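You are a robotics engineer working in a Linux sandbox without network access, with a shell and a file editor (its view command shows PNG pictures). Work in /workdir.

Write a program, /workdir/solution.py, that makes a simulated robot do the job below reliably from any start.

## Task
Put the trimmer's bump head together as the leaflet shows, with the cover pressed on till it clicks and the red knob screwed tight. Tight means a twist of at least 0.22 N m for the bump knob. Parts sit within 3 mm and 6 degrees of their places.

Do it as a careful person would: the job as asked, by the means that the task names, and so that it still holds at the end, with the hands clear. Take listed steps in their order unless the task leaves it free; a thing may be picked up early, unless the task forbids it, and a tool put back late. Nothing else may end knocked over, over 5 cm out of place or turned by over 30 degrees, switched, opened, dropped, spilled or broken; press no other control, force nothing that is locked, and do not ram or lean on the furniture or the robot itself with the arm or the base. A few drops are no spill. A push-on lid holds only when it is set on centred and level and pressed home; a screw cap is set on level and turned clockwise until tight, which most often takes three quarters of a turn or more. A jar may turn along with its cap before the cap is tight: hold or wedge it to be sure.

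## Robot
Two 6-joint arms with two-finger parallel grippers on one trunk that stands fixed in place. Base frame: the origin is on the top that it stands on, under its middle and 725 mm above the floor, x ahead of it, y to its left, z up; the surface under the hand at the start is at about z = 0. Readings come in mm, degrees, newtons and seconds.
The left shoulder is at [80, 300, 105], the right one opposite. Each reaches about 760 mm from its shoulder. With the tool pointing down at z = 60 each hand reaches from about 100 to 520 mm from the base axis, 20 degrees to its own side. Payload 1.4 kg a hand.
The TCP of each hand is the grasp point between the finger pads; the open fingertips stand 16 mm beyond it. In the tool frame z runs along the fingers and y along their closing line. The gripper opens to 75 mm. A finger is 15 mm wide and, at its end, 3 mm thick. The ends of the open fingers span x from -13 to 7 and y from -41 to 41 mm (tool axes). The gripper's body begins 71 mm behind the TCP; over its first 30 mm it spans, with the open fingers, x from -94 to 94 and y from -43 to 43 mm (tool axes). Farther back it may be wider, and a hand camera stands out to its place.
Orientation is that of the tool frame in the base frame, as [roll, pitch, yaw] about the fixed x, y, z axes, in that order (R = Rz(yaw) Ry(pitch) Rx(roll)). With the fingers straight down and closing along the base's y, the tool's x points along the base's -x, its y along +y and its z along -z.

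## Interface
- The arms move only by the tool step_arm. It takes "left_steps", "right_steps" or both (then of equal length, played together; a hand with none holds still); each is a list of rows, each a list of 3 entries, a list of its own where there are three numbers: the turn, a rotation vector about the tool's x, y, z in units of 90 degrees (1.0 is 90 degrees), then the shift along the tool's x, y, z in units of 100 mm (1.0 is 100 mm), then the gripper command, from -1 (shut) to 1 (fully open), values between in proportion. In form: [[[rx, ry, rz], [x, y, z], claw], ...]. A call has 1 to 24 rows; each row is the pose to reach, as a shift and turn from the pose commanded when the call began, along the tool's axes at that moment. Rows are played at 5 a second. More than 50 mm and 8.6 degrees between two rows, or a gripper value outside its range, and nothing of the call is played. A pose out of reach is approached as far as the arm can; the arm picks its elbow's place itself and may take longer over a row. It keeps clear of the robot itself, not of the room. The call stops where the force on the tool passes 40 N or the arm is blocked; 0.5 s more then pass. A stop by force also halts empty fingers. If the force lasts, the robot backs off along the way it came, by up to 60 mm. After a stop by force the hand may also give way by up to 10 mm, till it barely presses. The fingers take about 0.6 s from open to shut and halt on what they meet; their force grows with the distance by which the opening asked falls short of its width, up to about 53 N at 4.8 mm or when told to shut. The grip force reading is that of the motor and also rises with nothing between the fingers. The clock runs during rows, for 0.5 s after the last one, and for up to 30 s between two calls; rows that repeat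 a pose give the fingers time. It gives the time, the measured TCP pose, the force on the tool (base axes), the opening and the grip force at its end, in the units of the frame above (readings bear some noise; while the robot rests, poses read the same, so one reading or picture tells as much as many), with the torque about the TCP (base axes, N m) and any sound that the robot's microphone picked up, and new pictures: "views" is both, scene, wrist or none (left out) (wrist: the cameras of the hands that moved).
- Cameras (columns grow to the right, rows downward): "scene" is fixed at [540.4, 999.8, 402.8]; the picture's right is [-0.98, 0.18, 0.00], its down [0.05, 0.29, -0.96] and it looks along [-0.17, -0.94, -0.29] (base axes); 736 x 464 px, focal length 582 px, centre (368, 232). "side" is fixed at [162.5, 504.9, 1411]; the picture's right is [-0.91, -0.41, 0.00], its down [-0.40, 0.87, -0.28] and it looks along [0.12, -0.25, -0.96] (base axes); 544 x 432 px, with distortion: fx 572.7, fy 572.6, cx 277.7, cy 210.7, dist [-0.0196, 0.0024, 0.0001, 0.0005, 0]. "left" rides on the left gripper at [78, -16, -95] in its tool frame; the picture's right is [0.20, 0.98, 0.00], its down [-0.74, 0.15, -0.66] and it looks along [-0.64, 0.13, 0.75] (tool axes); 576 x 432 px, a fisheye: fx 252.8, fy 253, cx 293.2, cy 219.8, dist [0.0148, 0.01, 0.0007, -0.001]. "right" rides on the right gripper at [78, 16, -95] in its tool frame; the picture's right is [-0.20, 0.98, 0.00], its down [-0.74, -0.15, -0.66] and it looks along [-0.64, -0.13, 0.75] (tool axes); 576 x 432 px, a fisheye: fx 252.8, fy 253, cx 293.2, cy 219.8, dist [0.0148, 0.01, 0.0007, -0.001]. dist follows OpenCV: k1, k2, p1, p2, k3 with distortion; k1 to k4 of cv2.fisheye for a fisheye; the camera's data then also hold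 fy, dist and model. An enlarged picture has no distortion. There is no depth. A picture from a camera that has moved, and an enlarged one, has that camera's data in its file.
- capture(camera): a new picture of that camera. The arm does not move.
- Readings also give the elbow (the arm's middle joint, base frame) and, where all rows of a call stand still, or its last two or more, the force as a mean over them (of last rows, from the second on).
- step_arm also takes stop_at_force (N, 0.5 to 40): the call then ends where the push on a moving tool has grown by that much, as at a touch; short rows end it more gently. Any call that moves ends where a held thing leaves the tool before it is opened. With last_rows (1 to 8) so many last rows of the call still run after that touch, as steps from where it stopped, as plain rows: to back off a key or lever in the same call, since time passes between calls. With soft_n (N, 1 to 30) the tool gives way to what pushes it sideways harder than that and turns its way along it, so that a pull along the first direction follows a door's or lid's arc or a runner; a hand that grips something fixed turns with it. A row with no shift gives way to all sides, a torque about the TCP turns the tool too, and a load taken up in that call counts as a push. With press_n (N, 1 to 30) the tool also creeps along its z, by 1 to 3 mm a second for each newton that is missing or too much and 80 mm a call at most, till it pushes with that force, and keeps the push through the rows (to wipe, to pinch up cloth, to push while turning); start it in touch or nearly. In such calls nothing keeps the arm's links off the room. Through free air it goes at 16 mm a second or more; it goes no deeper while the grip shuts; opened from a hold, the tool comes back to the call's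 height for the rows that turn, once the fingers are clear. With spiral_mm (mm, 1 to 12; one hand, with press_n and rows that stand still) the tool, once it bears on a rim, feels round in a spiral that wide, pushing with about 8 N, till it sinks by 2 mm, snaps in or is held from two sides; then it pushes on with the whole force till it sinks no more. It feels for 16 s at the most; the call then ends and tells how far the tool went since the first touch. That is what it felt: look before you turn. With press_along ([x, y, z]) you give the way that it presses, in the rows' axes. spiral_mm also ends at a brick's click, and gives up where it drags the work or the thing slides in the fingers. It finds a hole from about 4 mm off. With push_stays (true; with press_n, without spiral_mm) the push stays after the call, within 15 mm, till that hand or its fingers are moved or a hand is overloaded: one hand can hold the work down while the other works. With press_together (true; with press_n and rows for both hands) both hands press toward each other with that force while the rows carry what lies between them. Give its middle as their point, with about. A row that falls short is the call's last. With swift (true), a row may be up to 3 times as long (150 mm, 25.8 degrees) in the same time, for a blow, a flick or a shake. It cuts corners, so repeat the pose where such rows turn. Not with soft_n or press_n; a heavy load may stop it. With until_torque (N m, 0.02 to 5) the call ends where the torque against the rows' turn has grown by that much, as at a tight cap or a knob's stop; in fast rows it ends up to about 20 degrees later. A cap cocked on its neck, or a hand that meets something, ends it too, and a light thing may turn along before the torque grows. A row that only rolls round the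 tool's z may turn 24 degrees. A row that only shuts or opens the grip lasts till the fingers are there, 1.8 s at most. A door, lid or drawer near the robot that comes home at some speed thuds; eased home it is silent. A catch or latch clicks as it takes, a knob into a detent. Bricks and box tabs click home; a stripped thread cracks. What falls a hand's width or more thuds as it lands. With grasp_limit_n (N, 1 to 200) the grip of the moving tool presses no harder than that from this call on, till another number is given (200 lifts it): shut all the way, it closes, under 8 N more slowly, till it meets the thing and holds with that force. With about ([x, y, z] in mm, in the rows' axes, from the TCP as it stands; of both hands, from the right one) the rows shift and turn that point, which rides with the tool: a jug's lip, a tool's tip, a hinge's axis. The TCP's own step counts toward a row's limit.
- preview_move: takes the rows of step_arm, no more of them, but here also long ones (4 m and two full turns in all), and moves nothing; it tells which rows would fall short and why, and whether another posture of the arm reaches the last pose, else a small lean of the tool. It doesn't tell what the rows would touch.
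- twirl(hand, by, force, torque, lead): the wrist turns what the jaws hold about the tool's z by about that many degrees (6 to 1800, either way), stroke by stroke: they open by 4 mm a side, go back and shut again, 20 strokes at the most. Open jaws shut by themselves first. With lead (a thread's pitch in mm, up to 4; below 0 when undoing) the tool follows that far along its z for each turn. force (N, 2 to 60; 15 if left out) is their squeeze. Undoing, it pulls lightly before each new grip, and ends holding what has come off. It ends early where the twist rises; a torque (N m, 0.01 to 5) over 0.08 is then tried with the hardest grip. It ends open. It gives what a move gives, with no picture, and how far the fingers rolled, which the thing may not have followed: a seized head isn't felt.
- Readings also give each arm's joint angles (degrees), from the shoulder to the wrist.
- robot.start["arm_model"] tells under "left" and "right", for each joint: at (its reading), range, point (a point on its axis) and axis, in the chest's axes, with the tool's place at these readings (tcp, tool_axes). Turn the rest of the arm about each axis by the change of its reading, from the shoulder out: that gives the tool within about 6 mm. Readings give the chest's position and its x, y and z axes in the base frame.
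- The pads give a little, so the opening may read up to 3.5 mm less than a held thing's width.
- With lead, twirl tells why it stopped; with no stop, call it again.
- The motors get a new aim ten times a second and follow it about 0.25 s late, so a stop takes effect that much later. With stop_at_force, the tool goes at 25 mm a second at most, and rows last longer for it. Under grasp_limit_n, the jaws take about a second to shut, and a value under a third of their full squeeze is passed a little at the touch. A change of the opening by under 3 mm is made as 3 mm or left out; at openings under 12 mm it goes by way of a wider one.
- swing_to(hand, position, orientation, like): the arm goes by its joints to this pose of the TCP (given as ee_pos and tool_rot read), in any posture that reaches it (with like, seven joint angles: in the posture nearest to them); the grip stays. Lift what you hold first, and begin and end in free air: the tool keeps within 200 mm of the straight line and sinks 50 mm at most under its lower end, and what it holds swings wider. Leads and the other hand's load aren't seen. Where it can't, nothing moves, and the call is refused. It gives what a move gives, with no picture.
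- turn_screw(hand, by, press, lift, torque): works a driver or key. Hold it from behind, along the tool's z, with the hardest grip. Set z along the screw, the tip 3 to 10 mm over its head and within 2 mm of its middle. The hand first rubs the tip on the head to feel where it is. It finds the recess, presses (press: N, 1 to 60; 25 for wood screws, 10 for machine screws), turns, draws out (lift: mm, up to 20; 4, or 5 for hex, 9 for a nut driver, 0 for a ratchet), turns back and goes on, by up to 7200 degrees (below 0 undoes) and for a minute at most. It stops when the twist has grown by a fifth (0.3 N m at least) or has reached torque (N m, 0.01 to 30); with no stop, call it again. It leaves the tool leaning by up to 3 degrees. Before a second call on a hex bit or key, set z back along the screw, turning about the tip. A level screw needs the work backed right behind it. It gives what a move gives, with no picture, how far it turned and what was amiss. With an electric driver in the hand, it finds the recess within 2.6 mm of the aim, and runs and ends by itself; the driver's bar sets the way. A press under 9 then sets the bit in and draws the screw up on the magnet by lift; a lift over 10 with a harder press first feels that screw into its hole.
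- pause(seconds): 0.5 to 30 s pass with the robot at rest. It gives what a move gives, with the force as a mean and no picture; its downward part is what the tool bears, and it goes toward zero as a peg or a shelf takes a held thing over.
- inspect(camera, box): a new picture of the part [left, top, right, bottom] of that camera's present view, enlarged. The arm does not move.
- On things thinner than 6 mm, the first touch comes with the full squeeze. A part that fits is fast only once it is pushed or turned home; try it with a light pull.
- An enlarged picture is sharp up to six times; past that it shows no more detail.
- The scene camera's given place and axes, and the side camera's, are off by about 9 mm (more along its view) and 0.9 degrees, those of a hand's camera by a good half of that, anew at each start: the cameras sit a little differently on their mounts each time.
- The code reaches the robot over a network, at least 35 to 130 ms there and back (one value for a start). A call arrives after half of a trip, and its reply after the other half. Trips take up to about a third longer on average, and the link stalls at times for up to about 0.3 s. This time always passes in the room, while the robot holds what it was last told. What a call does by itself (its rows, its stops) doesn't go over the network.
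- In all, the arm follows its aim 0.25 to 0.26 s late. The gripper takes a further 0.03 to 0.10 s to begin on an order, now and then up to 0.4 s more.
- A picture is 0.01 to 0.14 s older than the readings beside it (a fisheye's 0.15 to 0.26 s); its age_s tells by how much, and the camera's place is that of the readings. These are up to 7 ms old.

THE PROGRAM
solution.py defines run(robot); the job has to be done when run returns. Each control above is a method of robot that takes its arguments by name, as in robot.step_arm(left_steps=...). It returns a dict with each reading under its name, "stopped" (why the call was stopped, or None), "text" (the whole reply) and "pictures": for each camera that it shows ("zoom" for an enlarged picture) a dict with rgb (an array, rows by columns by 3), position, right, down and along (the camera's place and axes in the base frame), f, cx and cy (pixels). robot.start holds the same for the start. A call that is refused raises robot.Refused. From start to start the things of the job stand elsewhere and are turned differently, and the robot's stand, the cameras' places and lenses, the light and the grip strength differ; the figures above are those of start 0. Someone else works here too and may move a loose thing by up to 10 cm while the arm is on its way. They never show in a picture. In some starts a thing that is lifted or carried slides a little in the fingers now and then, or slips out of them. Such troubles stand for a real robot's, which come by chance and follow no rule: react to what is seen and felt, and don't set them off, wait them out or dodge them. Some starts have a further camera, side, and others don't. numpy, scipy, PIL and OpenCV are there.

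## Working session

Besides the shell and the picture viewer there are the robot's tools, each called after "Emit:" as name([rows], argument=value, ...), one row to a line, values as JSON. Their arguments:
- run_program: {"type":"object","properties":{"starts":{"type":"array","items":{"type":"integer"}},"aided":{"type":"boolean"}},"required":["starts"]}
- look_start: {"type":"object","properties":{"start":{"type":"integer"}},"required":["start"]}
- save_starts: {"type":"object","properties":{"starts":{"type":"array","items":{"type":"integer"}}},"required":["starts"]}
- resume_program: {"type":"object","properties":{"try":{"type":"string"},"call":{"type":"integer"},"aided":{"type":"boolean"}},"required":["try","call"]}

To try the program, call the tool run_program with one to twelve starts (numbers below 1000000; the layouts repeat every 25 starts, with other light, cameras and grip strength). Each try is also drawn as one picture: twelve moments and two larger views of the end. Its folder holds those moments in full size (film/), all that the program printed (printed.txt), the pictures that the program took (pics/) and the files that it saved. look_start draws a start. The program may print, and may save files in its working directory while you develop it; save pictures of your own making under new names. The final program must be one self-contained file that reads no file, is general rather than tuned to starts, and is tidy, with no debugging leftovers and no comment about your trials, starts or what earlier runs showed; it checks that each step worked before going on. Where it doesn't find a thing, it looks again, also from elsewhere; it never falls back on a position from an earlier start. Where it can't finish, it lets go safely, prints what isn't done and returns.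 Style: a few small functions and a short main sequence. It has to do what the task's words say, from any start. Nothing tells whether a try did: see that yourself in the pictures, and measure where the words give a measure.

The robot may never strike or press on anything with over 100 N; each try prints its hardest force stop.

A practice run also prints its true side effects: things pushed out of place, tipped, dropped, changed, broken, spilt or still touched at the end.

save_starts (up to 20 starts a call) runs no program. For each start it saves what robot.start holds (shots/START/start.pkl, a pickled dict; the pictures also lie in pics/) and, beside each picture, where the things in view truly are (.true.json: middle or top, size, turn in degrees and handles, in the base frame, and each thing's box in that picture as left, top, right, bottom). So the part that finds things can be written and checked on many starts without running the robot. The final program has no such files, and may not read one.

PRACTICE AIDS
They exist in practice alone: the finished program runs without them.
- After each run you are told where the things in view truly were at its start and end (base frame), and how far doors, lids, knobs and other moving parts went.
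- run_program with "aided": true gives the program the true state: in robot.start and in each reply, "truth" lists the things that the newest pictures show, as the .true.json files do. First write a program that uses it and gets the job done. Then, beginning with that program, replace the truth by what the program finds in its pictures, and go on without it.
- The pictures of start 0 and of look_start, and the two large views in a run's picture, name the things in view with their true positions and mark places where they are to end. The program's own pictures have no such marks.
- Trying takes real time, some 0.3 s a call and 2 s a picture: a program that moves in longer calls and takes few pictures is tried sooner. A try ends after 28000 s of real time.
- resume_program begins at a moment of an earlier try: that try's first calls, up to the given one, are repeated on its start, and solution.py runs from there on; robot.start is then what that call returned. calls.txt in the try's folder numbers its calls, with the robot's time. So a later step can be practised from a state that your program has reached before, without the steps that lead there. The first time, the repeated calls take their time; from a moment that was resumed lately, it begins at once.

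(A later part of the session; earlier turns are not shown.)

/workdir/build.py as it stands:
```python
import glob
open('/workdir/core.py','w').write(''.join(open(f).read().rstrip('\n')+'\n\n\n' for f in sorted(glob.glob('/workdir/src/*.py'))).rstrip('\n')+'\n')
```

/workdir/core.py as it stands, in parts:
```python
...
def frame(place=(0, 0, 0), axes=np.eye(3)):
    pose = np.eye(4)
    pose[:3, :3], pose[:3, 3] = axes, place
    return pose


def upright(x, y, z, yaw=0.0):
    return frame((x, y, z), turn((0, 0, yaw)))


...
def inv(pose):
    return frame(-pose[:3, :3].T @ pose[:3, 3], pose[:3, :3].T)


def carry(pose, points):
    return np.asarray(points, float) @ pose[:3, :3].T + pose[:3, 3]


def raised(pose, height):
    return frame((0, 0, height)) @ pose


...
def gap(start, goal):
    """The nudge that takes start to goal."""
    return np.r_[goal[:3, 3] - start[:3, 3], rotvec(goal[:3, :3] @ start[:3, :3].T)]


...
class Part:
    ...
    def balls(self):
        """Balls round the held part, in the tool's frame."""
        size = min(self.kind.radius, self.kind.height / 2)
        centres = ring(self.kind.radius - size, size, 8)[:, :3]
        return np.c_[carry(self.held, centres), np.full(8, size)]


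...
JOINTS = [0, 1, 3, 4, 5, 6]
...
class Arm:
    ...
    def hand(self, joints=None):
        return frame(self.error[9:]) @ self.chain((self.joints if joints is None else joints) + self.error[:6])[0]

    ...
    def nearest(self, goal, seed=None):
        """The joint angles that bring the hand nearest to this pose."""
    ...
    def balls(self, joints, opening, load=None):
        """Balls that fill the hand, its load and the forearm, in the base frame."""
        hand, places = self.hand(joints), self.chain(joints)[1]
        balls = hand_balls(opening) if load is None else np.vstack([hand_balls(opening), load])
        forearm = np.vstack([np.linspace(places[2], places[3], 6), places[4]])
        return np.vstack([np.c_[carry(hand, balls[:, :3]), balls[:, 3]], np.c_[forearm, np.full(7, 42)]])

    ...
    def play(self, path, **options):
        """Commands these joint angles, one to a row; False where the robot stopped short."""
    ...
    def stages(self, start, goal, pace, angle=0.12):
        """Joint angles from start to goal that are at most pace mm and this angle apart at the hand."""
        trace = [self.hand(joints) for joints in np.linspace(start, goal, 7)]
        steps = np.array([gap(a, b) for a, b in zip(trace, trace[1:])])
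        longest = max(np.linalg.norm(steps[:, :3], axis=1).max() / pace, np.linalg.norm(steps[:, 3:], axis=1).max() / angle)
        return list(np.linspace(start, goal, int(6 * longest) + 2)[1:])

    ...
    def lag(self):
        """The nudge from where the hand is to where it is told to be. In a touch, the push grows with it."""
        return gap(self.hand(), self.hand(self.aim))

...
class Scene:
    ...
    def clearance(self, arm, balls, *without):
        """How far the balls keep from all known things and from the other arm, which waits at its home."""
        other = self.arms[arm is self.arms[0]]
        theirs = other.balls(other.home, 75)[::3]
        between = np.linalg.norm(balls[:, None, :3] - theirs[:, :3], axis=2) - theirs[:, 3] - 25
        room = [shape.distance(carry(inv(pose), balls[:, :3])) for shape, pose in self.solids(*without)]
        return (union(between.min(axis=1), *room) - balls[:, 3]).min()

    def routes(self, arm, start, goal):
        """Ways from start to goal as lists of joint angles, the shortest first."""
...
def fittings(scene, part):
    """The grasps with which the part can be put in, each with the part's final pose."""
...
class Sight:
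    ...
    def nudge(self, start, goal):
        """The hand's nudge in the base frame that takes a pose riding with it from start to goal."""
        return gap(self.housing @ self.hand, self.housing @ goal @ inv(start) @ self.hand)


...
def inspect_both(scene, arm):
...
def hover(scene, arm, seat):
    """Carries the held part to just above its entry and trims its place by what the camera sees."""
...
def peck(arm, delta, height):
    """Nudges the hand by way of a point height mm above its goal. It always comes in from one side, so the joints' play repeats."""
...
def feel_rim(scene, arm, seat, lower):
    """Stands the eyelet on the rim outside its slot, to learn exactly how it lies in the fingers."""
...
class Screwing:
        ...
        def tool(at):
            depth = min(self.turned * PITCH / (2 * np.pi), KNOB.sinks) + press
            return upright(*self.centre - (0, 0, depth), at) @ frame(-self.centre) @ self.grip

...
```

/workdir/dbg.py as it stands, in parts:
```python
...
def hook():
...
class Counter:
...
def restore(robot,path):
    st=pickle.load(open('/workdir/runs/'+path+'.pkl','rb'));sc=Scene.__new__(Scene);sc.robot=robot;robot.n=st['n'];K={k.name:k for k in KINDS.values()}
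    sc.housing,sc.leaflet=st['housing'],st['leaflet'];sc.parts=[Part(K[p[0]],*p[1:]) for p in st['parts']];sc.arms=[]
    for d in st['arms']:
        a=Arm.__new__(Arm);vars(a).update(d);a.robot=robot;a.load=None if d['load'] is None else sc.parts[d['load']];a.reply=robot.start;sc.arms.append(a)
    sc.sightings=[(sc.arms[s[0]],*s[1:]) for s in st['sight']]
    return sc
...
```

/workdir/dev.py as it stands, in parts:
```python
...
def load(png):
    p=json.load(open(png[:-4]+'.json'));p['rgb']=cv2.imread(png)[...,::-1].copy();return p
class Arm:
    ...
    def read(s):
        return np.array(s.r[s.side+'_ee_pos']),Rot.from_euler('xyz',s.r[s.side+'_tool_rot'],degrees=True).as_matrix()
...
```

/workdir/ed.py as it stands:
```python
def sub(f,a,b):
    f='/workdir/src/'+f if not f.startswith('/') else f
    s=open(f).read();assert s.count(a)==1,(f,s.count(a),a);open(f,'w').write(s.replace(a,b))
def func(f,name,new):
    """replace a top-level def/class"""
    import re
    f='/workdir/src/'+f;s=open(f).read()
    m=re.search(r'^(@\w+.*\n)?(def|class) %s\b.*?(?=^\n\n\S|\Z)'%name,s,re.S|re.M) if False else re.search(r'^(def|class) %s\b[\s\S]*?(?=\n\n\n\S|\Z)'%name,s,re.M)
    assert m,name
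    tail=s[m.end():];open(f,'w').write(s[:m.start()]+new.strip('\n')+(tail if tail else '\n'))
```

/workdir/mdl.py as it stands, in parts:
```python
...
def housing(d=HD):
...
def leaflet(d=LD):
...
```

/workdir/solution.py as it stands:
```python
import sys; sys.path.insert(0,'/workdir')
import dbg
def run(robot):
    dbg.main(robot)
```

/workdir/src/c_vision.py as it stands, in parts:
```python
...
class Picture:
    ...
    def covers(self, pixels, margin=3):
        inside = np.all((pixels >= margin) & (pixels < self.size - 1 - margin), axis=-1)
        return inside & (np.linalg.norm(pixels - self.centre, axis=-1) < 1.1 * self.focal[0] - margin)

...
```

```bash
cd /workdir; for d in runs/04[3]_* runs/039_*; do echo $d $(grep "held across" $d/dbg.txt | awk '$4>1.2{print $1,$4,$6}' | tr '\n' ';'); done; grep -B12 "FAILED the arm" runs/043_start33/dbg.txt | head -3; cat > t32.py <<'E'
import dbg,core,pickle,numpy as np
from core import *
class R: start={};n=0
sc=dbg.restore(R(),'043_start33/hover_222');a=sc.arms[0];p=a.load
print(np.degrees(a.aim),a.hand()[:3,3],sc.housing[:3,3],sc.leaflet[:3,3])
seat=upright(0,0,78)
g,goal=[(g,goal) for g,goal in fittings(sc,p) if abs(np.degrees(np.arccos(-g.tool[2,2]))-24)<1][0]
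goal=a.nearest(raised(goal,118.5+14-78)@inv(p.held))
for corners in sc.routes(a,a.aim,goal):
    path=[j for x,y in zip(corners,corners[1:]) for j in a.stages(x,y,30)]
    print([ (int(sc.clearance(a,a.balls(j,50,p.balls()))),int(a.hand(j)[2,3])) for j in [a.aim,*path]])
E
python3 t32.py
```

```text
runs/043_start25 [80] 1.3 2.1;[92] 1.3 -0.3;[95] 1.5 -0.6;[98] 2.5 3.0;
runs/043_start26 [87] 1.4 -0.1;
runs/043_start27
runs/043_start28 [72] 1.4 2.0;
runs/043_start29 [77] 1.7 -0.5;[80] 2.7 1.4;[82] 2.5 -1.1;[83] 2.4 1.4;
runs/043_start30 [94] 1.4 0.1;[150] 1.3 -2.7;
runs/043_start31 [81] 1.3 -0.0;[84] 1.3 0.7;
runs/043_start33 [76] 1.6 1.0;[80] 2.3 1.9;[82] 2.3 -2.8;[125] 1.8 0.1;
runs/043_start34
runs/043_start35 [65] 2.1 1.0;[66] 2.1 -2.0;[68] 2.1 3.6;[110] 1.7 1.0;
runs/043_start46 [36] 1.7 2.3;[68] 2.1 4.1;
runs/043_start47
runs/039_start14
runs/039_start16
runs/039_start21 [54] 1.7 2.0;[55] 1.5 -5.2;[56] 1.4 5.8;
runs/039_start22
runs/039_start5 [49] 1.4 1.7;[50] 1.4 0.0;[52] 1.9 0.2;
runs/039_start7 [90] 1.7 -1.5;
[97] fit housing 0.46/0.31 [410.6 126.7  -0.8] moved [-0.5 -1.  -0.8] [ 0.1 -0.1 -0.1]
[97] slide [ 0.4 -0.2 54.4] [0.7 0.7 0. ] lag [ 1.2  0.1 -9.7] True
[98] fit housing 0.53/0.38 [410.6 127.   -0.8] moved [-0.5 -0.7 -0.8] [-0.  -0.2 -0.1]
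[70.6 34.9 75.2 46.  87.6 -2.8] [ 220.1 -152.3   47.5] [411.1 127.8   0. ] [660.9 -17.8  -1.3]
[(14, 55), (9, 81), (8, 106), (0, 132), (-2, 157), (3, 181), (19, 204), (26, 205), (34, 206), (50, 207), (70, 207), (92, 208), (97, 208), (86, 208), (75, 208), (62, 208), (62, 207), (61, 206), (61, 206), (60, 204), (37, 182), (22, 159)]
[(14, 55), (9, 81), (8, 106), (0, 132), (-2, 157), (3, 181), (19, 204), (46, 218), (70, 229), (73, 239), (72, 246), (72, 251), (62, 253), (56, 253), (55, 251), (56, 246), (62, 239), (73, 229), (74, 229), (74, 229), (74, 229), (74, 229), (74, 229), (74, 229), (74, 229), (100, 234), (105, 236), (89, 236), (88, 234), (84, 229), (78, 223), (70, 215), (60, 204), (37, 182), (22, 159)]
[(14, 55), (11, 84), (6, 113), (0, 142), (0, 171), (15, 199), (15, 227), (10, 254), (22, 254), (35, 254), (57, 253), (83, 253), (104, 253), (124, 253), (108, 253), (105, 253), (106, 253), (107, 254), (108, 254), (108, 254), (109, 254), (88, 233), (65, 210), (40, 185), (22, 159)]
[(14, 55), (11, 84), (6, 113), (0, 142), (0, 171), (15, 199), (15, 227), (10, 254), (35, 261), (60, 265), (72, 269), (73, 270), (70, 270), (60, 267), (56, 263), (55, 258), (56, 250), (62, 241), (73, 229), (74, 229), (74, 229), (74, 229), (74, 229), (74, 229), (74, 229), (74, 229), (100, 242), (113, 252), (113, 259), (118, 263), (120, 265), (119, 264), (116, 261), (109, 254), (88, 233), (65, 210), (40, 185), (22, 159)]
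```

```bash
cd /workdir; for s in 26 28 29 31; do echo == $s; grep -E "\] (try|rim|move eyelet|seated eyelet)" runs/043_start$s/dbg.txt | cut -d' ' -f2- | cut -c1-100; done
```

```text
== 26
move eyelet left 12 6.0 True [439.6 156.4  66. ]
rim [42.4 -1.5 83.1] lag [ -0.2  -0.3 -10.6]
try 0 [-1.6  0.4 -0.1] [-0.8  0.1 -0.2] 0.1 lag [ -1.2  -0.8 -10.5]
try 1 [  0.   -0.6 -11.2] [-0.1  0.6 -0. ] 0.1 lag [-0.5 -0.8  0.4]
seated eyelet 0.38 [ 0.   0.1 -0.4] [-0.2  0.2 -0. ] 38 32 33 19 16 21 23 22 26
move eyelet left 18 6.0 True [383.3  99.8  66. ]
rim [-41.1   0.   84.2] lag [-0.2 -1.1 -9.1]
try 0 [0.6 0.5 0.1] [-0.7 -0.5  0.4] 0.0 lag [ 0.3 -1.8 -9.1]
try 1 [ 0.4 -0.3  0. ] [-0.8 -0.5  0.3] 0.0 lag [ 0.3 -1.6 -9. ]
try 2 [-1.1 -1.4 -0.3] [-0.7 -0.6  0.4] 0.1 lag [ 0.6 -0.2 -8.8]
try 3 [ 0.2 -0.2 -0. ] [-0.3 -0.5 -0. ] 0.1 lag [ 0.4 -0.5 -9.1]
try 4 [ 0.2 -0.  -0. ] [-0.3 -0.5 -0. ] 0.1 lag [-0.2 -2.3 -9.1]
try 5 [ 1.4 -0.7 -0.1] [-0.4 -0.6  0.5] 0.1 lag [-0.9 -1.3 -9.1]
try 6 [-0.2 -1.  -0.3] [-0.1 -0.5  0.6] 0.1 lag [-0.4 -0.6 -9. ]
try 7 [0.1 0.3 0. ] [-0.6 -0.6 -0.1] 0.1 lag [-0.1 -1.3 -9.2]
try 8 [ 0.3 -0.5 -0.1] [-0.2 -0.5  0.3] 0.1 lag [-0.6 -1.  -9.1]
try 9 [ 0.8 -0.1 -0.1] [-0.5 -0.6  0.9] 0.1 lag [-0.5 -1.5 -9.2]
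try 10 [-0.5 -0.6 -8.3] [ 0.1 -0.4  0. ] 0.2 lag [-0.7 -0.9 -1.1]
seated eyelet 0.64 [-0.3  0.2 -0.1] [-0.1 -0.1 -0.8] 63 64 28 28 18 16 16 18 17
== 28
move eyelet left 18 6.0 True [405.9 119.9  66. ]
move eyelet left 18 6.0 True [405.9 119.9  66. ]
rim [44.5  0.1 83.6] lag [ 0.4  0.  -9.2]
try 0 [-0.8 -0.7 -0.2] [-0.7 -0.5  0.2] 0.1 lag [ 0.4  0.5 -9.2]
try 1 [ 0.6  0.5 -0.3] [-0.6 -0.5  0.2] 0.1 lag [ 0.5 -0.1 -9.2]
try 2 [ 0.8 -1.4 -0.3] [-0.9 -0.6 -0.4] 0.2 lag [-0.9  0.4 -9. ]
try 3 [-0.4  0.5 -0.3] [-1.2 -0.6  0.1] 0.1 lag [ 0.4 -0.  -8.6]
try 4 [ 0.5 -0.1 -0.2] [-1.4 -0.6  0.1] 0.1 lag [-0.1  0.2 -9.1]
try 5 [-0.9  0.9 -0.2] [-1.  -0.3  0.2] 0.1 lag [ 0.8 -0.4 -9.2]
try 6 [ 0.8 -0.1 -0.3] [-1.6 -0.4  0.1] 0.1 lag [ 0.3 -0.5 -9.1]
try 7 [ 1.2 -1.3 -0.4] [-1.9 -0.5  0. ] 0.1 lag [-1.2 -0.3 -9.3]
try 8 [-0.6  0.2 -0.3] [-2.1 -0.5 -0. ] 0.1 lag [-0.3 -0.5 -9.2]
try 9 [ 1.4  0.3 -0.3] [-1.8 -0.6  0.7] 0.1 lag [-0.8 -0.9 -9. ]
try 10 [ 1.1  0.2 -0.4] [-2.  -0.6  0. ] 0.1 lag [-1.3 -1.2 -9. ]
try 11 [-1.7 -0.1 -0.4] [-1.3 -0.5 -0.5] 0.2 lag [ 0.1 -0.3 -9. ]
try 12 [ 0.4  0.  -0.5] [-1.8 -0.6  0.8] 0.2 lag [-0.7 -1.2 -8.8]
try 13 [ 0.6  0.7 -0.4] [-1.9 -0.6  0.8] 0.2 lag [-0.2 -1.1 -8.8]
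try 14 [-0.2 -0.5 -8.4] [-1.1 -0.5 -0.8] 0.2 lag [ 0.1 -0.7 -1.3]
seated eyelet 0.59 [-0.1 -0.4 -0.7] [0.6 0.3 0.4] 59 59 18 19 12 12 13 13 9
move eyelet left 18 6.0 True [349.7  63.3  66. ]
rim [-44.    0.2  83.9] lag [ 0.2 -0.6 -7.4]
try 0 [ 0.5 -0.9 -0. ] [-0.3 -0.2  0.3] 0.1 lag [-0.7 -0.6 -7.7]
try 1 [ 0.7  0.5 -0.1] [-0.3 -0.2  0.6] 0.1 lag [-0.1 -1.4 -7.7]
try 2 [-0.7 -0.9 -0.2] [ 0.5 -0.1  0.8] 0.1 lag [-0.4 -0.1 -7.6]
try 3 [-0.3 -0.  -6.8] [ 0.3 -0.1  0.6] 0.1 lag [-0.2 -0.2 -1.1]
seated eyelet 0.48 [-0.2 -0.1 -0.7] [-0.   0.2 -0.1] 48 48 29 29 20 20 19 19 11
== 29
move eyelet left 18 6.0 True [369.4  84.7  66. ]
rim [46.3 -1.3 84.6] lag [ -1.2  -0.9 -10.9]
try 0 [ 1.9  0.7 -0.2] [-1.  -1.4  0.6] 0.2 lag [ -1.3  -1.9 -10.9]
try 1 [-0.4 -0.1 -0.1] [-1.  -1.5  0.8] 0.2 lag [ -0.6  -1.  -11. ]
try 2 [ 0.4  0.2 -9. ] [-0.5 -1.3  0.4] 0.1 lag [-0.6 -1.4 -2.7]
seated eyelet 0.47 [-0.1  0.   0.3] [-0.4 -0.1  0.2] 47 47 22 23 16 17 14 20 14
move eyelet right 18 6.0 True [313.   28.3  66. ]
rim [-43.1   1.3  83.9] lag [ 0.6 -0.3 -7.6]
try 0 [0.5 1.  0.3] [ 0.3 -1.  -0.3] 0.2 lag [ 1.1 -0.6 -7.7]
try 1 [1.  0.7 0.2] [ 0.4 -1.1 -0.5] 0.1 lag [ 0.9 -0.9 -7.7]
try 2 [0.2 0.9 0.1] [ 0.6 -1.3 -0.8] 0.1 lag [ 1.2 -0.7 -7.7]
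try 3 [0.8 0.1 0.1] [ 0.7 -1.5 -1. ] 0.1 lag [ 0.8 -0.7 -7.7]
try 4 [0.1 0.3 0.1] [ 0.6 -1.4 -0.3] 0.1 lag [ 1.3 -0.4 -7.6]
try 5 [0.8 0.6 0.1] [ 0.6 -1.7  0.1] 0.1 lag [ 0.9 -0.8 -7.6]
try 6 [0.6 0.2 0.1] [ 0.6 -1.6 -0. ] 0.1 lag [ 0.9 -0.8 -7.5]
try 7 [1.2 0.8 0.1] [-0.  -1.2 -1.1] 0.3 lag [ 0.9 -1.1 -7.5]
try 8 [ 0.4 -0.1 -0.1] [ 0.  -1.4 -1. ] 0.2 lag [ 0.9 -0.6 -7.4]
try 9 [ 1.4 -0.4  0. ] [-0.1 -1.4 -0.7] 0.2 lag [ 0.2 -0.4 -7.6]
try 10 [ 0.2  0.1 -7.6] [ 0.2 -0.7 -1.2] 0.2 lag [ 0.2 -0.3 -0.4]
seated eyelet 0.56 [-0.3 -0.   0.5] [ 0.5 -0.  -0.3] 55 56 26 21 21 15 14 11 12
== 31
move eyelet left 18 6.0 True [352.1 118.7  66. ]
rim [47.3 -2.6 83.1] lag [-0.9 -1.7 -9.3]
try 0 [ 1.7 -0.5  0.2] [-0.6  0.1 -0.1] 0.1 lag [-0.6 -0.7 -9.1]
try 1 [-0.6  1.3  0.1] [-0.6  0.  -0. ] 0.1 lag [-1.6 -1.4 -9.2]
try 2 [-0.1 -0.3 -8.2] [-0.1 -0.3  0.2] 0.1 lag [-0.9 -1.7 -1.2]
seated eyelet 0.49 [ 0.3  0.  -0.1] [ 0.2 -0.7  0.6] 48 49 24 22 19 19 18 19 20
move eyelet left 18 6.0 True [352.3  38.9  66. ]
rim [-42.2  -3.9  83.2] lag [ -1.3  -1.6 -10.5]
try 0 [1.  0.4 0. ] [-0.8  0.7  0.2] 0.1 lag [ -1.6  -0.7 -10.5]
try 1 [ 0.4 -1.   0. ] [-0.5  0.6  0.2] 0.2 lag [ -0.4  -1.2 -10.2]
try 2 [-0.8  0.8 -0.1] [-0.5  0.2  0.4] 0.2 lag [ -1.4  -1.9 -10.4]
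try 3 [1.  0.1 0. ] [-1.1  0.5  1. ] 0.2 lag [ -1.1  -1.  -10.1]
try 4 [-0.8  0.1 -0.1] [-1.2  0.5  1. ] 0.2 lag [ -1.1  -2.2 -10.1]
try 5 [ 0.4  1.2 -0.1] [-1.4  0.8  1.1] 0.2 lag [ -1.9  -1.4 -10.2]
try 6 [ 0.4  1.1 -0.2] [-1.   0.4  0.9] 0.2 lag [ -2.4  -1.2 -10.3]
try 7 [-0.5 -1.5 -0.1] [-1.2  0.5  0.1] 0.2 lag [ -0.6  -2.1 -10.4]
try 8 [ 1.   1.  -0.2] [-1.3  0.7  0.1] 0.2 lag [ -1.8  -1.7 -10.4]
try 9 [-0.1  0.7 -0.2] [-1.4  1.   0.8] 0.2 lag [ -1.7  -1.8 -10.1]
try 10 [ 0.8 -1.8 -0. ] [-1.2  0.6  0.2] 0.3 lag [ -0.6  -1.5 -10.2]
try 11 [ 0.6  1.3 -0.3] [-1.1  0.1  0.2] 0.2 lag [ -1.5  -0.9 -10.1]
try 12 [-0.8 -0.2 -0.2] [-1.   0.4  0.9] 0.3 lag [ -1.   -1.6 -10.1]
try 13 [ 0.9 -0.6 -0.1] [-1.1  0.4  1.4] 0.3 lag [ -0.9  -1.5 -10.3]
try 14 [ 0.3  0.9 -0.3] [-1.2  0.4  0.1] 0.3 lag [-1.1 -1.4 -9.9]
try 15 [ -0.3  -0.8 -10. ] [-0.3 -0.4  0.7] 0.3 lag [-0.5 -1.2 -0.8]
seated eyelet 0.51 [ 0.1  0.2 -0.4] [-0.6 -0.7  0.2] 51 51 20 20 15 15 15 15 19
```

```bash
cd /workdir; grep -l "spiral" -r runs/*/*.py runs/*/dbg.txt *.py 2>/dev/null | head -20; ls runs/043_start25 | head -30; ls runs/043_start31/*.pkl runs/043_start28/*.pkl runs/043_start29/*.pkl runs/043_start26/*.pkl| grep hover | tr '\n' ' '
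```

```text
runs/017_start12/solution.py
runs/017_start12/dbg.txt
calls.txt
clear_375.pkl
dbg.txt
film
film.png
fits
hover_117.pkl
hover_146.pkl
hover_174.pkl
hover_208.pkl
hover_240.pkl
hover_275.pkl
install0_106.pkl
install1_135.pkl
install2_163.pkl
install3_198.pkl
install4_230.pkl
install5_265.pkl
pics
printed.txt
solution.py
runs/043_start26/hover_145.pkl runs/043_start26/hover_177.pkl runs/043_start26/hover_211.pkl runs/043_start26/hover_244.pkl runs/043_start26/hover_69.pkl runs/043_start26/hover_98.pkl runs/043_start28/hover_131.pkl runs/043_start28/hover_167.pkl runs/043_start28/hover_204.pkl runs/043_start28/hover_236.pkl runs/043_start28/hover_270.pkl runs/043_start28/hover_76.pkl runs/043_start29/hover_108.pkl runs/043_start29/hover_156.pkl runs/043_start29/hover_202.pkl runs/043_start29/hover_234.pkl runs/043_start29/hover_270.pkl runs/043_start29/hover_76.pkl runs/043_start31/hover_105.pkl runs/043_start31/hover_161.pkl runs/043_start31/hover_195.pkl runs/043_start31/hover_227.pkl runs/043_start31/hover_282.pkl runs/043_start31/hover_75.pkl 
```

```bash
cd /workdir; cat runs/017_start12/solution.py | head -50; grep -v "fit " runs/017_start12/dbg.txt | cut -c1-260 | tail -14; for r in 018 019 020 021 022; do echo == $r; sed -n 1,40p runs/${r}_start*/solution.py | grep -n "wig\|circle\|rub\|scrub" | head -3; done
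```

```text
import sys; sys.path.insert(0,'/workdir')
from dbg import *
def run(robot):
    hook();VERB[0]=True;robot=Counter(robot);sc=restore(robot,'014_start12/s0')
    for part,x,grip in ((sc.parts[0],40.3,18),(sc.parts[1],-40.3,12)):
        a,g,seat=direct(sc,part,upright(x,0,64),grip=grip)
        pick(sc,a,part,g);log('held',gap(inv(g.tool),part.held)*(1,1,1,57,57,57))
        sc.travel(a,a.nearest(sc.housing@raised(seat,30)@inv(part.held)))
        seen=align(sc,a,raised(seat,18),.7,3);log('seen',seen[:3,3]);save(sc,'above%d'%grip)
        down=list(a.hand()[:3,:3].T@(0,0,-1))
        a.play([a.aim]*5,press_n=6,spiral_mm=4,press_along=down);log(a.reply['text'])
        a.aim=a.joints.copy()
        seen,_=inspect_both(sc,a);log('seen',gap(seat,seen)*(1,1,1,57,57,57))
        a.grip(g.width+5);log(a.reply['text']);a.close_up(carry(sc.housing,(x,0,75)),30);a.shift((0,0,40));tell(sc,'eyelet',a.side)
    save(sc,'s1')
right_ee_pos: [253.5, -303.3, 224.4]
right_tool_rot: [-177.7, 21.6, -172.5]
right_contact_force: [-0.1, -0.5, 0.7]
right_mean force: [-0.07, 0.31, 0.19]
right_ft_torque: [0.0, -0.02, -0.01]
right_width: 75.1
right_gripper_force: 0.0
right_joint angles: [0.3, -22.2, 0.0, 99.0, 81.5, 89.7, -6.7]
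right_elbow: [-20.1, -300.0, 350.2]
left joints allow a turn about the tool's z of: [130.0, -120.0]
chest position: [0.1, -0.1, 104.9]
chest axes: [[1.0, 0.0, 0.0], [0.0, 1.0, 0.0], [0.0, 0.0, 1.0]]
[16] play left {} None [] at [237.9 100.7 125.6] F [1.0, -0.2, -0.2] [0.0, 0.01, 0.01] w 17.5 t 161.0
[16] saved s1 88
== 018
== 019
== 020
== 021
== 022
```

```bash
cd /workdir; python3 - <<'E'
from ed import *
sub('c_vision.py',"        return inside & (np.linalg.norm(pixels - self.centre, axis=-1) < 1.1 * self.focal[0] - margin)",
"        circle = 1.1 * self.focal[0] if self.bend else np.inf\n        return inside & (np.linalg.norm(pixels - self.centre, axis=-1) < circle - margin)")
E
python3 build.py
cat > solution.py <<'E'
import sys; sys.path.insert(0,'/workdir')
import dbg,core,os,glob
from dbg import *
def wiggle(arm,r,turns=2,n=18):
    o=arm.hand(arm.aim);k=np.arange(1,n+1)/n
    P=[frame((r*min(1,2*t)*np.cos(2*np.pi*turns*t),r*min(1,2*t)*np.sin(2*np.pi*turns*t),0))@o for t in k]
    arm.play([arm.nearest(p,arm.aim) for p in [*P,o,o]])
def run(robot):
    hook();robot=Counter(robot)
    best=min(('043_start31/hover_105','043_start28/hover_76','043_start29/hover_108','043_start26/hover_98'),
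      key=lambda p:sum(abs(d['joints']-np.radians(robot.start[d['side']+'_joint angles'])[JOINTS]).sum() for d in pickle.load(open('/workdir/runs/'+p+'.pkl','rb'))['arms']))
    sc=restore(robot,best);arm=[a for a in sc.arms if a.load][0];part=arm.load
    g,goal=next((g,goal) for g,goal in fittings(sc,part) if g.arm is arm and abs(g.width-1.5-part.width)<3)
    seat=inv(sc.housing)@goal;hover(sc,arm,seat);entry=raised(seat,16)
    sight,held=feel_rim(sc,arm,seat,13);out=[]
    for k in range(18):
        r=(2.5,4,5.5)[k%3]
        peck(arm,sight.nudge(sight.hand@held,entry)*(1,1,0,0,0,1)*0.7,16)
        sight=inspect_both(sc,arm);p0=carry(inv(entry)@sight.hand@held,(0,0,0));p1=None
        if p0[2]>-2.5:
            wiggle(arm,r);sight=inspect_both(sc,arm);p1=carry(inv(entry)@sight.hand@held,(0,0,0))
        felt,seen=(carry(pose,(0,0,8))-sight.eye for pose in (sight.hand@held,sight.part))
        print(k,r,p0,p1,'%.1f'%(np.linalg.norm(np.cross(felt,seen))/np.linalg.norm(seen)),np.degrees(gap(entry,sight.part)[3:]),'%.0f'%arm.lag()[2])
E
```

```text
(no output)
```

Emit:
resume_program(try="043_start31", call=105)

```text
start 31: the program ran to its end; ended at 309 s after 70 calls; force stops 0; side effects: head eyelet0 is still touched; picture: runs/044_start31/film.png
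truly, at the start (base frame, mm): line eyelet middle [186.0, 151.0, 8.0], turned -87.0 degrees; line eyelet middle [262.0, 97.0, 8.0], turned -130.0 degrees; coil spring middle [334.0, 209.0, 12.0], turned -107.0 degrees; line spool middle [193.0, 47.0, 24.0], turned 0.0 degrees; spool cover middle [288.0, -137.0, 11.0], turned 154.0 degrees; bump knob middle [411.0, -223.0, 13.0], turned 138.0 degrees; leaflet middle [547.0, 106.0, 133.0], turned -98.0 degrees; flower pot middle [710.0, -320.0, 37.0], turned -90.0 degrees; flower pot middle [680.0, -450.0, 60.0], turned -90.0 degrees; twine ball middle [680.0, 580.0, 34.0], turned -90.0 degrees
truly, at the end (base frame, mm): line eyelet middle [350.0, 41.0, 90.0], turned -90.0 degrees; line eyelet middle [350.0, 120.0, 74.0], turned -89.0 degrees; coil spring middle [334.0, 209.0, 12.0], turned -107.0 degrees; line spool middle [193.0, 47.0, 24.0], turned 0.0 degrees; spool cover middle [288.0, -137.0, 11.0], turned 154.0 degrees; bump knob middle [411.0, -223.0, 13.0], turned 138.0 degrees; leaflet middle [547.0, 106.0, 133.0], turned -98.0 degrees
0 2.5 [ 1.3  0.9 -0. ] [ 1.3  0.9 -0.1] 0.1 [0.2 0.4 0.7] -10
1 4 [-0.5  0.8 -0.1] [-0.3  0.8 -0.1] 0.1 [-0.1  0.1  0.6] -10
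2 5.5 [ -0.4  -0.2 -10. ] None 0.1 [ 1.  -0.7  0.5] -1
3 2.5 [ 0.6  0.5 -0. ] [ 0.7  0.5 -0.1] 0.1 [-0.6  0.2  0.6] -10
4 4 [-0.5 -0.8 -0.1] [-0.4 -0.7 -0.2] 0.1 [-0.7  0.4  0.5] -10
5 5.5 [-0.8  1.2 -0.2] [-0.6  0.9 -0.2] 0.2 [-1.4  0.2  0.9] -10
6 2.5 [ 0.5  0.5 -0.2] [ 0.5  0.5 -0.1] 0.2 [-1.4  0.6  0.9] -10
7 4 [-0.5 -0.  -0.2] [-0.5 -0.1 -0.2] 0.2 [-1.7  0.6  1.2] -10
8 5.5 [ -0.3  -0.5 -10. ] None 0.2 [-0.4 -0.1  1.3] -0
9 2.5 [ 1.4  0.3 -0.2] [ 1.4  0.3 -0.2] 0.2 [-0.8  1.1  1.2] -10
10 4 [ -0.2  -0.7 -10. ] None 0.2 [ 0.2 -0.1  1. ] -1
11 5.5 [  0.1  -0.1 -10. ] None 0.2 [ 0.2 -0.1  1. ] -1
12 2.5 [ -0.4  -0.5 -10. ] None 0.2 [ 0.5 -0.4  1. ] -1
13 4 [ 0.2 -0.9 -0.3] [ 0.1 -0.9 -0.1] 0.2 [-0.6 -0.   0.2] -10
14 5.5 [-1.2  1.4 -0.3] [-1.2  1.2 -0.2] 0.2 [-1.1 -0.2  0.5] -10
15 2.5 [ 0.4  0.2 -0.3] [ 0.5  0.2 -0.3] 0.2 [-0.9  0.4  0.5] -10
16 4 [-0.5 -0.  -0.3] [-0.5 -0.1 -0.3] 0.3 [-1.   0.5  0.9] -10
17 5.5 [-0.5 -0.  -0.3] [-0.5 -0.1 -0.3] 0.3 [-0.9  0.5  0.7] -10
```

Emit:
resume_program(try="043_start28", call=76)

```text
start 28: the program ran to its end; ended at 300 s after 80 calls; force stops 0; side effects: head eyelet0 is still touched; picture: runs/045_start28/film.png
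truly, at the start (base frame, mm): line eyelet middle [365.0, 331.0, 8.0], turned -159.0 degrees; line eyelet middle [470.0, 57.0, 8.0], turned 125.0 degrees; coil spring middle [327.0, 164.0, 12.0], turned 154.0 degrees; line spool middle [506.0, 161.0, 24.0], turned 148.0 degrees; spool cover middle [188.0, -42.0, 11.0], turned -34.0 degrees; bump knob middle [425.0, -5.0, 13.0], turned 172.0 degrees; flower pot middle [346.0, -445.0, 37.0], turned -135.0 degrees; flower pot middle [233.0, -516.0, 60.0], turned -135.0 degrees; leaflet middle [581.0, -104.0, 133.0], turned -130.0 degrees
truly, at the end (base frame, mm): line eyelet middle [403.0, 120.0, 82.0], turned -134.0 degrees; line eyelet middle [470.0, 57.0, 8.0], turned 125.0 degrees; coil spring middle [327.0, 164.0, 12.0], turned 154.0 degrees; line spool middle [506.0, 161.0, 24.0], turned 148.0 degrees; spool cover middle [188.0, -42.0, 11.0], turned -34.0 degrees; bump knob middle [425.0, -5.0, 13.0], turned 172.0 degrees; flower pot middle [346.0, -445.0, 37.0], turned -135.0 degrees; flower pot middle [233.0, -516.0, 60.0], turned -135.0 degrees; leaflet middle [581.0, -104.0, 133.0], turned -130.0 degrees
0 2.5 [ 0.6  0.4 -0.3] [ 0.5  0.4 -0.3] 0.3 [ 0.2 -0.4 -1.4] -10
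1 4 [ 1.6 -0.4 -0.2] [ 1.5 -0.8 -0.2] 0.2 [-0.7 -0.9 -0.5] -10
2 5.5 [ 0.9  0.5 -0.2] [ 0.9  0.1 -0.2] 0.3 [-0.3 -0.9 -1.8] -10
3 2.5 [ 1.1  0.9 -0.1] [ 1.   0.6 -0.2] 0.4 [ 0.  -0.6 -1.3] -10
4 4 [-0.   0.4 -0.4] [-0.1 -0.7 -8.8] 0.2 [ 0.1 -0.5 -1.1] -2
5 5.5 [ 1.4  1.  -0.3] [ 0.3 -0.7 -8.9] 0.3 [-0.1 -0.7 -1.3] -2
6 2.5 [ 1.6  2.6 -0.3] [ 1.5  2.4 -0.4] 0.4 [-0.4 -0.8 -1.7] -10
7 4 [ 0.3  1.5 -0.4] [ 0.1  1.3 -0.4] 0.3 [-0.6 -0.5 -1.7] -10
8 5.5 [ 0.7  0.4 -0.4] [ 0.2 -0.6 -8.7] 0.3 [ 0.4 -0.7 -2.2] -2
9 2.5 [ 1.5  0.2 -0.4] [ 1.4  0.1 -0.4] 0.2 [-1.4 -1.  -0.5] -10
10 4 [ 1.2  1.1 -0.4] [ 0.7  0.7 -0.5] 0.4 [-0.6 -0.7 -1.3] -10
11 5.5 [ 0.6 -0.2 -0.5] [ 0.2 -0.6 -8.7] 0.3 [-0.4 -0.8 -1.1] -2
12 2.5 [ 1.3  1.6 -0.5] [ 1.1  1.4 -0.5] 0.3 [-1.5 -0.9 -0.7] -10
13 4 [-0.7  0.5 -0.6] [-0.7  0.2 -0.6] 0.3 [-1.4 -0.6 -1.6] -10
14 5.5 [ 0.5  0.7 -0.6] [-1.5 -0.5 -0.6] 0.3 [-1.5 -1.  -1. ] -10
15 2.5 [ 2.3  0.7 -0.5] [ 2.2  0.6 -0.6] 0.3 [-1.9 -0.8 -0.8] -10
16 4 [ 1.7  0.4 -0.6] [ 0.9 -0.2 -0.6] 0.3 [-1.8 -0.9 -0.4] -10
17 5.5 [ 1.3  0.5 -0.7] [-0.1 -0.5 -8.8] 0.4 [-1.3 -1.  -1.7] -2
```

```bash
cd /workdir; python3 - <<'E'
s=open('solution.py').read()
s=s.replace("    sight,held=feel_rim(sc,arm,seat,13);out=[]","    sight,held=feel_rim(sc,arm,seat,13);up=-5-arm.lag()[2]")
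s=s.replace("r=(2.5,4,5.5)[k%3]","r=(5,6.5,8)[k%3]")
s=s.replace("*(1,1,0,0,0,1)*0.7,16)","*(1,1,0,0,0,1)*0.7+(0,0,up*(k==0),0,0,0),12)")
s=s.replace("turns=2,n=18","turns=2,n=20")
open('solution.py','w').write(s)
E
cat solution.py | tail -12
```

```text
    sc=restore(robot,best);arm=[a for a in sc.arms if a.load][0];part=arm.load
    g,goal=next((g,goal) for g,goal in fittings(sc,part) if g.arm is arm and abs(g.width-1.5-part.width)<3)
    seat=inv(sc.housing)@goal;hover(sc,arm,seat);entry=raised(seat,16)
    sight,held=feel_rim(sc,arm,seat,13);up=-5-arm.lag()[2]
    for k in range(18):
        r=(5,6.5,8)[k%3]
        peck(arm,sight.nudge(sight.hand@held,entry)*(1,1,0,0,0,1)*0.7+(0,0,up*(k==0),0,0,0),12)
        sight=inspect_both(sc,arm);p0=carry(inv(entry)@sight.hand@held,(0,0,0));p1=None
        if p0[2]>-2.5:
            wiggle(arm,r);sight=inspect_both(sc,arm);p1=carry(inv(entry)@sight.hand@held,(0,0,0))
        felt,seen=(carry(pose,(0,0,8))-sight.eye for pose in (sight.hand@held,sight.part))
        print(k,r,p0,p1,'%.1f'%(np.linalg.norm(np.cross(felt,seen))/np.linalg.norm(seen)),np.degrees(gap(entry,sight.part)[3:]),'%.0f'%arm.lag()[2])
```

Emit:
resume_program(try="043_start31", call=105)

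```text
start 31: the program ran to its end; ended at 315 s after 72 calls; force stops 0; side effects: head eyelet0 is still touched; picture: runs/046_start31/film.png
truly, at the start (base frame, mm): line eyelet middle [186.0, 151.0, 8.0], turned -87.0 degrees; line eyelet middle [262.0, 97.0, 8.0], turned -130.0 degrees; coil spring middle [334.0, 209.0, 12.0], turned -107.0 degrees; line spool middle [193.0, 47.0, 24.0], turned 0.0 degrees; spool cover middle [288.0, -137.0, 11.0], turned 154.0 degrees; bump knob middle [411.0, -223.0, 13.0], turned 138.0 degrees; leaflet middle [547.0, 106.0, 133.0], turned -98.0 degrees; flower pot middle [710.0, -320.0, 37.0], turned -90.0 degrees; flower pot middle [680.0, -450.0, 60.0], turned -90.0 degrees; twine ball middle [680.0, 580.0, 34.0], turned -90.0 degrees
truly, at the end (base frame, mm): line eyelet middle [350.0, 40.0, 81.0], turned -90.0 degrees; line eyelet middle [350.0, 120.0, 74.0], turned -89.0 degrees; coil spring middle [334.0, 209.0, 12.0], turned -107.0 degrees; line spool middle [193.0, 47.0, 24.0], turned 0.0 degrees; spool cover middle [288.0, -137.0, 11.0], turned 154.0 degrees; bump knob middle [411.0, -223.0, 13.0], turned 138.0 degrees; leaflet middle [547.0, 106.0, 133.0], turned -98.0 degrees
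0 5 [ 0.9  2.3 -0.1] [ 1.5  2.1 -0.1] 0.1 [-0.2 -0.3  0.6] -6
1 6.5 [-1.1  1.2 -0.2] [-0.3 -0.4 -9.1] 0.1 [ 1.1 -1.3  0.6] 3
2 8 [-1.6  0.4 -0.2] [-0.3 -0.6 -9.3] 0.1 [ 1.  -0.8  0.9] 3
3 5 [-0.3 -0.6 -7.9] None 0.1 [ 1.  -0.9  0.8] 2
4 6.5 [ 0.  -0.7 -8.3] None 0.1 [ 0.9 -0.9  0.7] 2
5 8 [-0.2 -0.2 -6.8] None 0.1 [ 0.6 -1.   0.7] 1
6 5 [-0.  -0.7 -8.3] None 0.1 [ 0.8 -0.9  0.4] 2
7 6.5 [-0.5 -0.5 -0.2] [-0.2 -0.2 -8.8] 0.1 [ 0.4 -1.   0.3] 3
8 8 [-1.9  0.6 -0.2] [-0.1 -0.4 -9.8] 0.2 [ 0.8 -0.9  1.1] 4
9 5 [-0.3  0.2 -0.3] [-0.3 -0.4 -7.9] 0.1 [ 0.2 -1.   0.7] 2
10 6.5 [-1.8  1.5 -0.3] [-0.2 -0.5 -9.3] 0.2 [ 0.1 -0.8  0.9] 3
11 8 [-1.9  0.8 -0.3] [-0.3 -0.6 -9.4] 0.2 [ 0.3 -0.4  1.2] 3
12 5 [-0.6  0.4 -0.4] [-0.3 -0.4 -9.8] 0.2 [ 0.4 -0.9  1.2] 4
13 6.5 [-1.8  0.8 -0.4] [-0.3 -0.6 -9.5] 0.2 [ 0.4 -0.5  1.6] 4
14 8 [-1.3  0.1 -0.4] [-0.3 -0.5 -8.9] 0.2 [ 0.1 -0.5  1.4] 3
15 5 [-1.1 -0.1 -0.4] [-0.5 -0.6 -0.3] 0.2 [-0.9  0.1  0.9] -5
16 6.5 [-2.   1.2 -0.4] [-0.1 -0.2 -9.8] 0.2 [ 0.1 -0.7  1.4] 4
17 8 [-1.9  0.7 -0.5] [-0.3 -0.5 -9.4] 0.3 [ 0.3 -0.3  1.1] 3
```

Emit:
resume_program(try="043_start28", call=76)

```text
start 28: the program ran to its end; ended at 303 s after 80 calls; force stops 0; side effects: head eyelet0 is still touched; picture: runs/047_start28/film.png
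truly, at the start (base frame, mm): line eyelet middle [365.0, 331.0, 8.0], turned -159.0 degrees; line eyelet middle [470.0, 57.0, 8.0], turned 125.0 degrees; coil spring middle [327.0, 164.0, 12.0], turned 154.0 degrees; line spool middle [506.0, 161.0, 24.0], turned 148.0 degrees; spool cover middle [188.0, -42.0, 11.0], turned -34.0 degrees; bump knob middle [425.0, -5.0, 13.0], turned 172.0 degrees; flower pot middle [346.0, -445.0, 37.0], turned -135.0 degrees; flower pot middle [233.0, -516.0, 60.0], turned -135.0 degrees; leaflet middle [581.0, -104.0, 133.0], turned -130.0 degrees
truly, at the end (base frame, mm): line eyelet middle [403.0, 120.0, 81.0], turned -134.0 degrees; line eyelet middle [470.0, 57.0, 8.0], turned 125.0 degrees; coil spring middle [327.0, 164.0, 12.0], turned 154.0 degrees; line spool middle [506.0, 161.0, 24.0], turned 148.0 degrees; spool cover middle [188.0, -42.0, 11.0], turned -34.0 degrees; bump knob middle [425.0, -5.0, 13.0], turned 172.0 degrees; flower pot middle [346.0, -445.0, 37.0], turned -135.0 degrees; flower pot middle [233.0, -516.0, 60.0], turned -135.0 degrees; leaflet middle [581.0, -104.0, 133.0], turned -130.0 degrees
0 5 [ 0.1  0.3 -0.2] [-0.2  0.3 -8. ] 0.2 [ 0.9 -0.2 -0.9] 2
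1 6.5 [ 3.4 -0.7 -0. ] [-0.2  0.3 -8.7] 0.3 [ 0.7 -0.5 -1.5] 2
2 8 [ 2.3  0.7 -0. ] [-0.1 -0.  -8.7] 0.2 [ 0.4 -0.5 -1.2] 3
3 5 [ 3.1  0.9 -0. ] [-0.1 -2.2 -0.2] 0.2 [-1.2 -0.3 -0.9] -5
4 6.5 [ 2.   2.3 -0.1] [-0.3  0.4 -8.8] 0.2 [-0.1  0.  -1.1] 2
5 8 [ 2.5  1.9 -0.2] [-0.1  0.4 -8.1] 0.2 [-0.3 -0.2 -1.4] 2
6 5 [ 1.8  2.5 -0.2] [ 0.5  0.7 -0.3] 0.1 [-1.8 -0.6 -0.3] -5
7 6.5 [ 1.8  2.8 -0.2] [ 0.8 -1.5 -0.3] 0.2 [-2.  -0.6 -0.8] -5
8 8 [ 1.6  3.8 -0.3] [-0.2  0.5 -8.3] 0.2 [-1.  -0.4 -0.6] 3
9 5 [ 2.2  2.7 -0.2] [-0.4  1.3 -0.3] 0.2 [-1.7 -0.5 -0.2] -5
10 6.5 [ 3.5  2.9 -0.2] [-0.2  0.5 -8. ] 0.2 [-0.6 -0.  -0.5] 2
11 8 [ 1.8  1.9 -0.3] [-0.3  0.5 -8.6] 0.2 [-0.7 -0.2 -0.4] 2
12 5 [ 2.8  2.4 -0.3] [ 1.8  0.2 -0.3] 0.2 [-1.6 -0.5 -0. ] -5
13 6.5 [ 0.9  1.9 -0.4] [-0.3  0.5 -8.7] 0.2 [-0.8 -0.4 -0.4] 3
14 8 [ 2.8  3.  -0.3] [ 1.6 -3.4 -0.4] 0.2 [-2.4 -0.6 -0.6] -5
15 5 [ 0.   4.4 -0.4] [-1.2  3.  -0.3] 0.2 [-2.2 -0.2  0.1] -5
16 6.5 [ 1.7  2.6 -0.3] [-0.2  0.5 -7.8] 0.2 [-1.  -0.2 -0.8] 2
17 8 [ 2.7  2.  -0.4] [-0.2  0.5 -8.7] 0.2 [-1.2 -0.5 -0.8] 3
```

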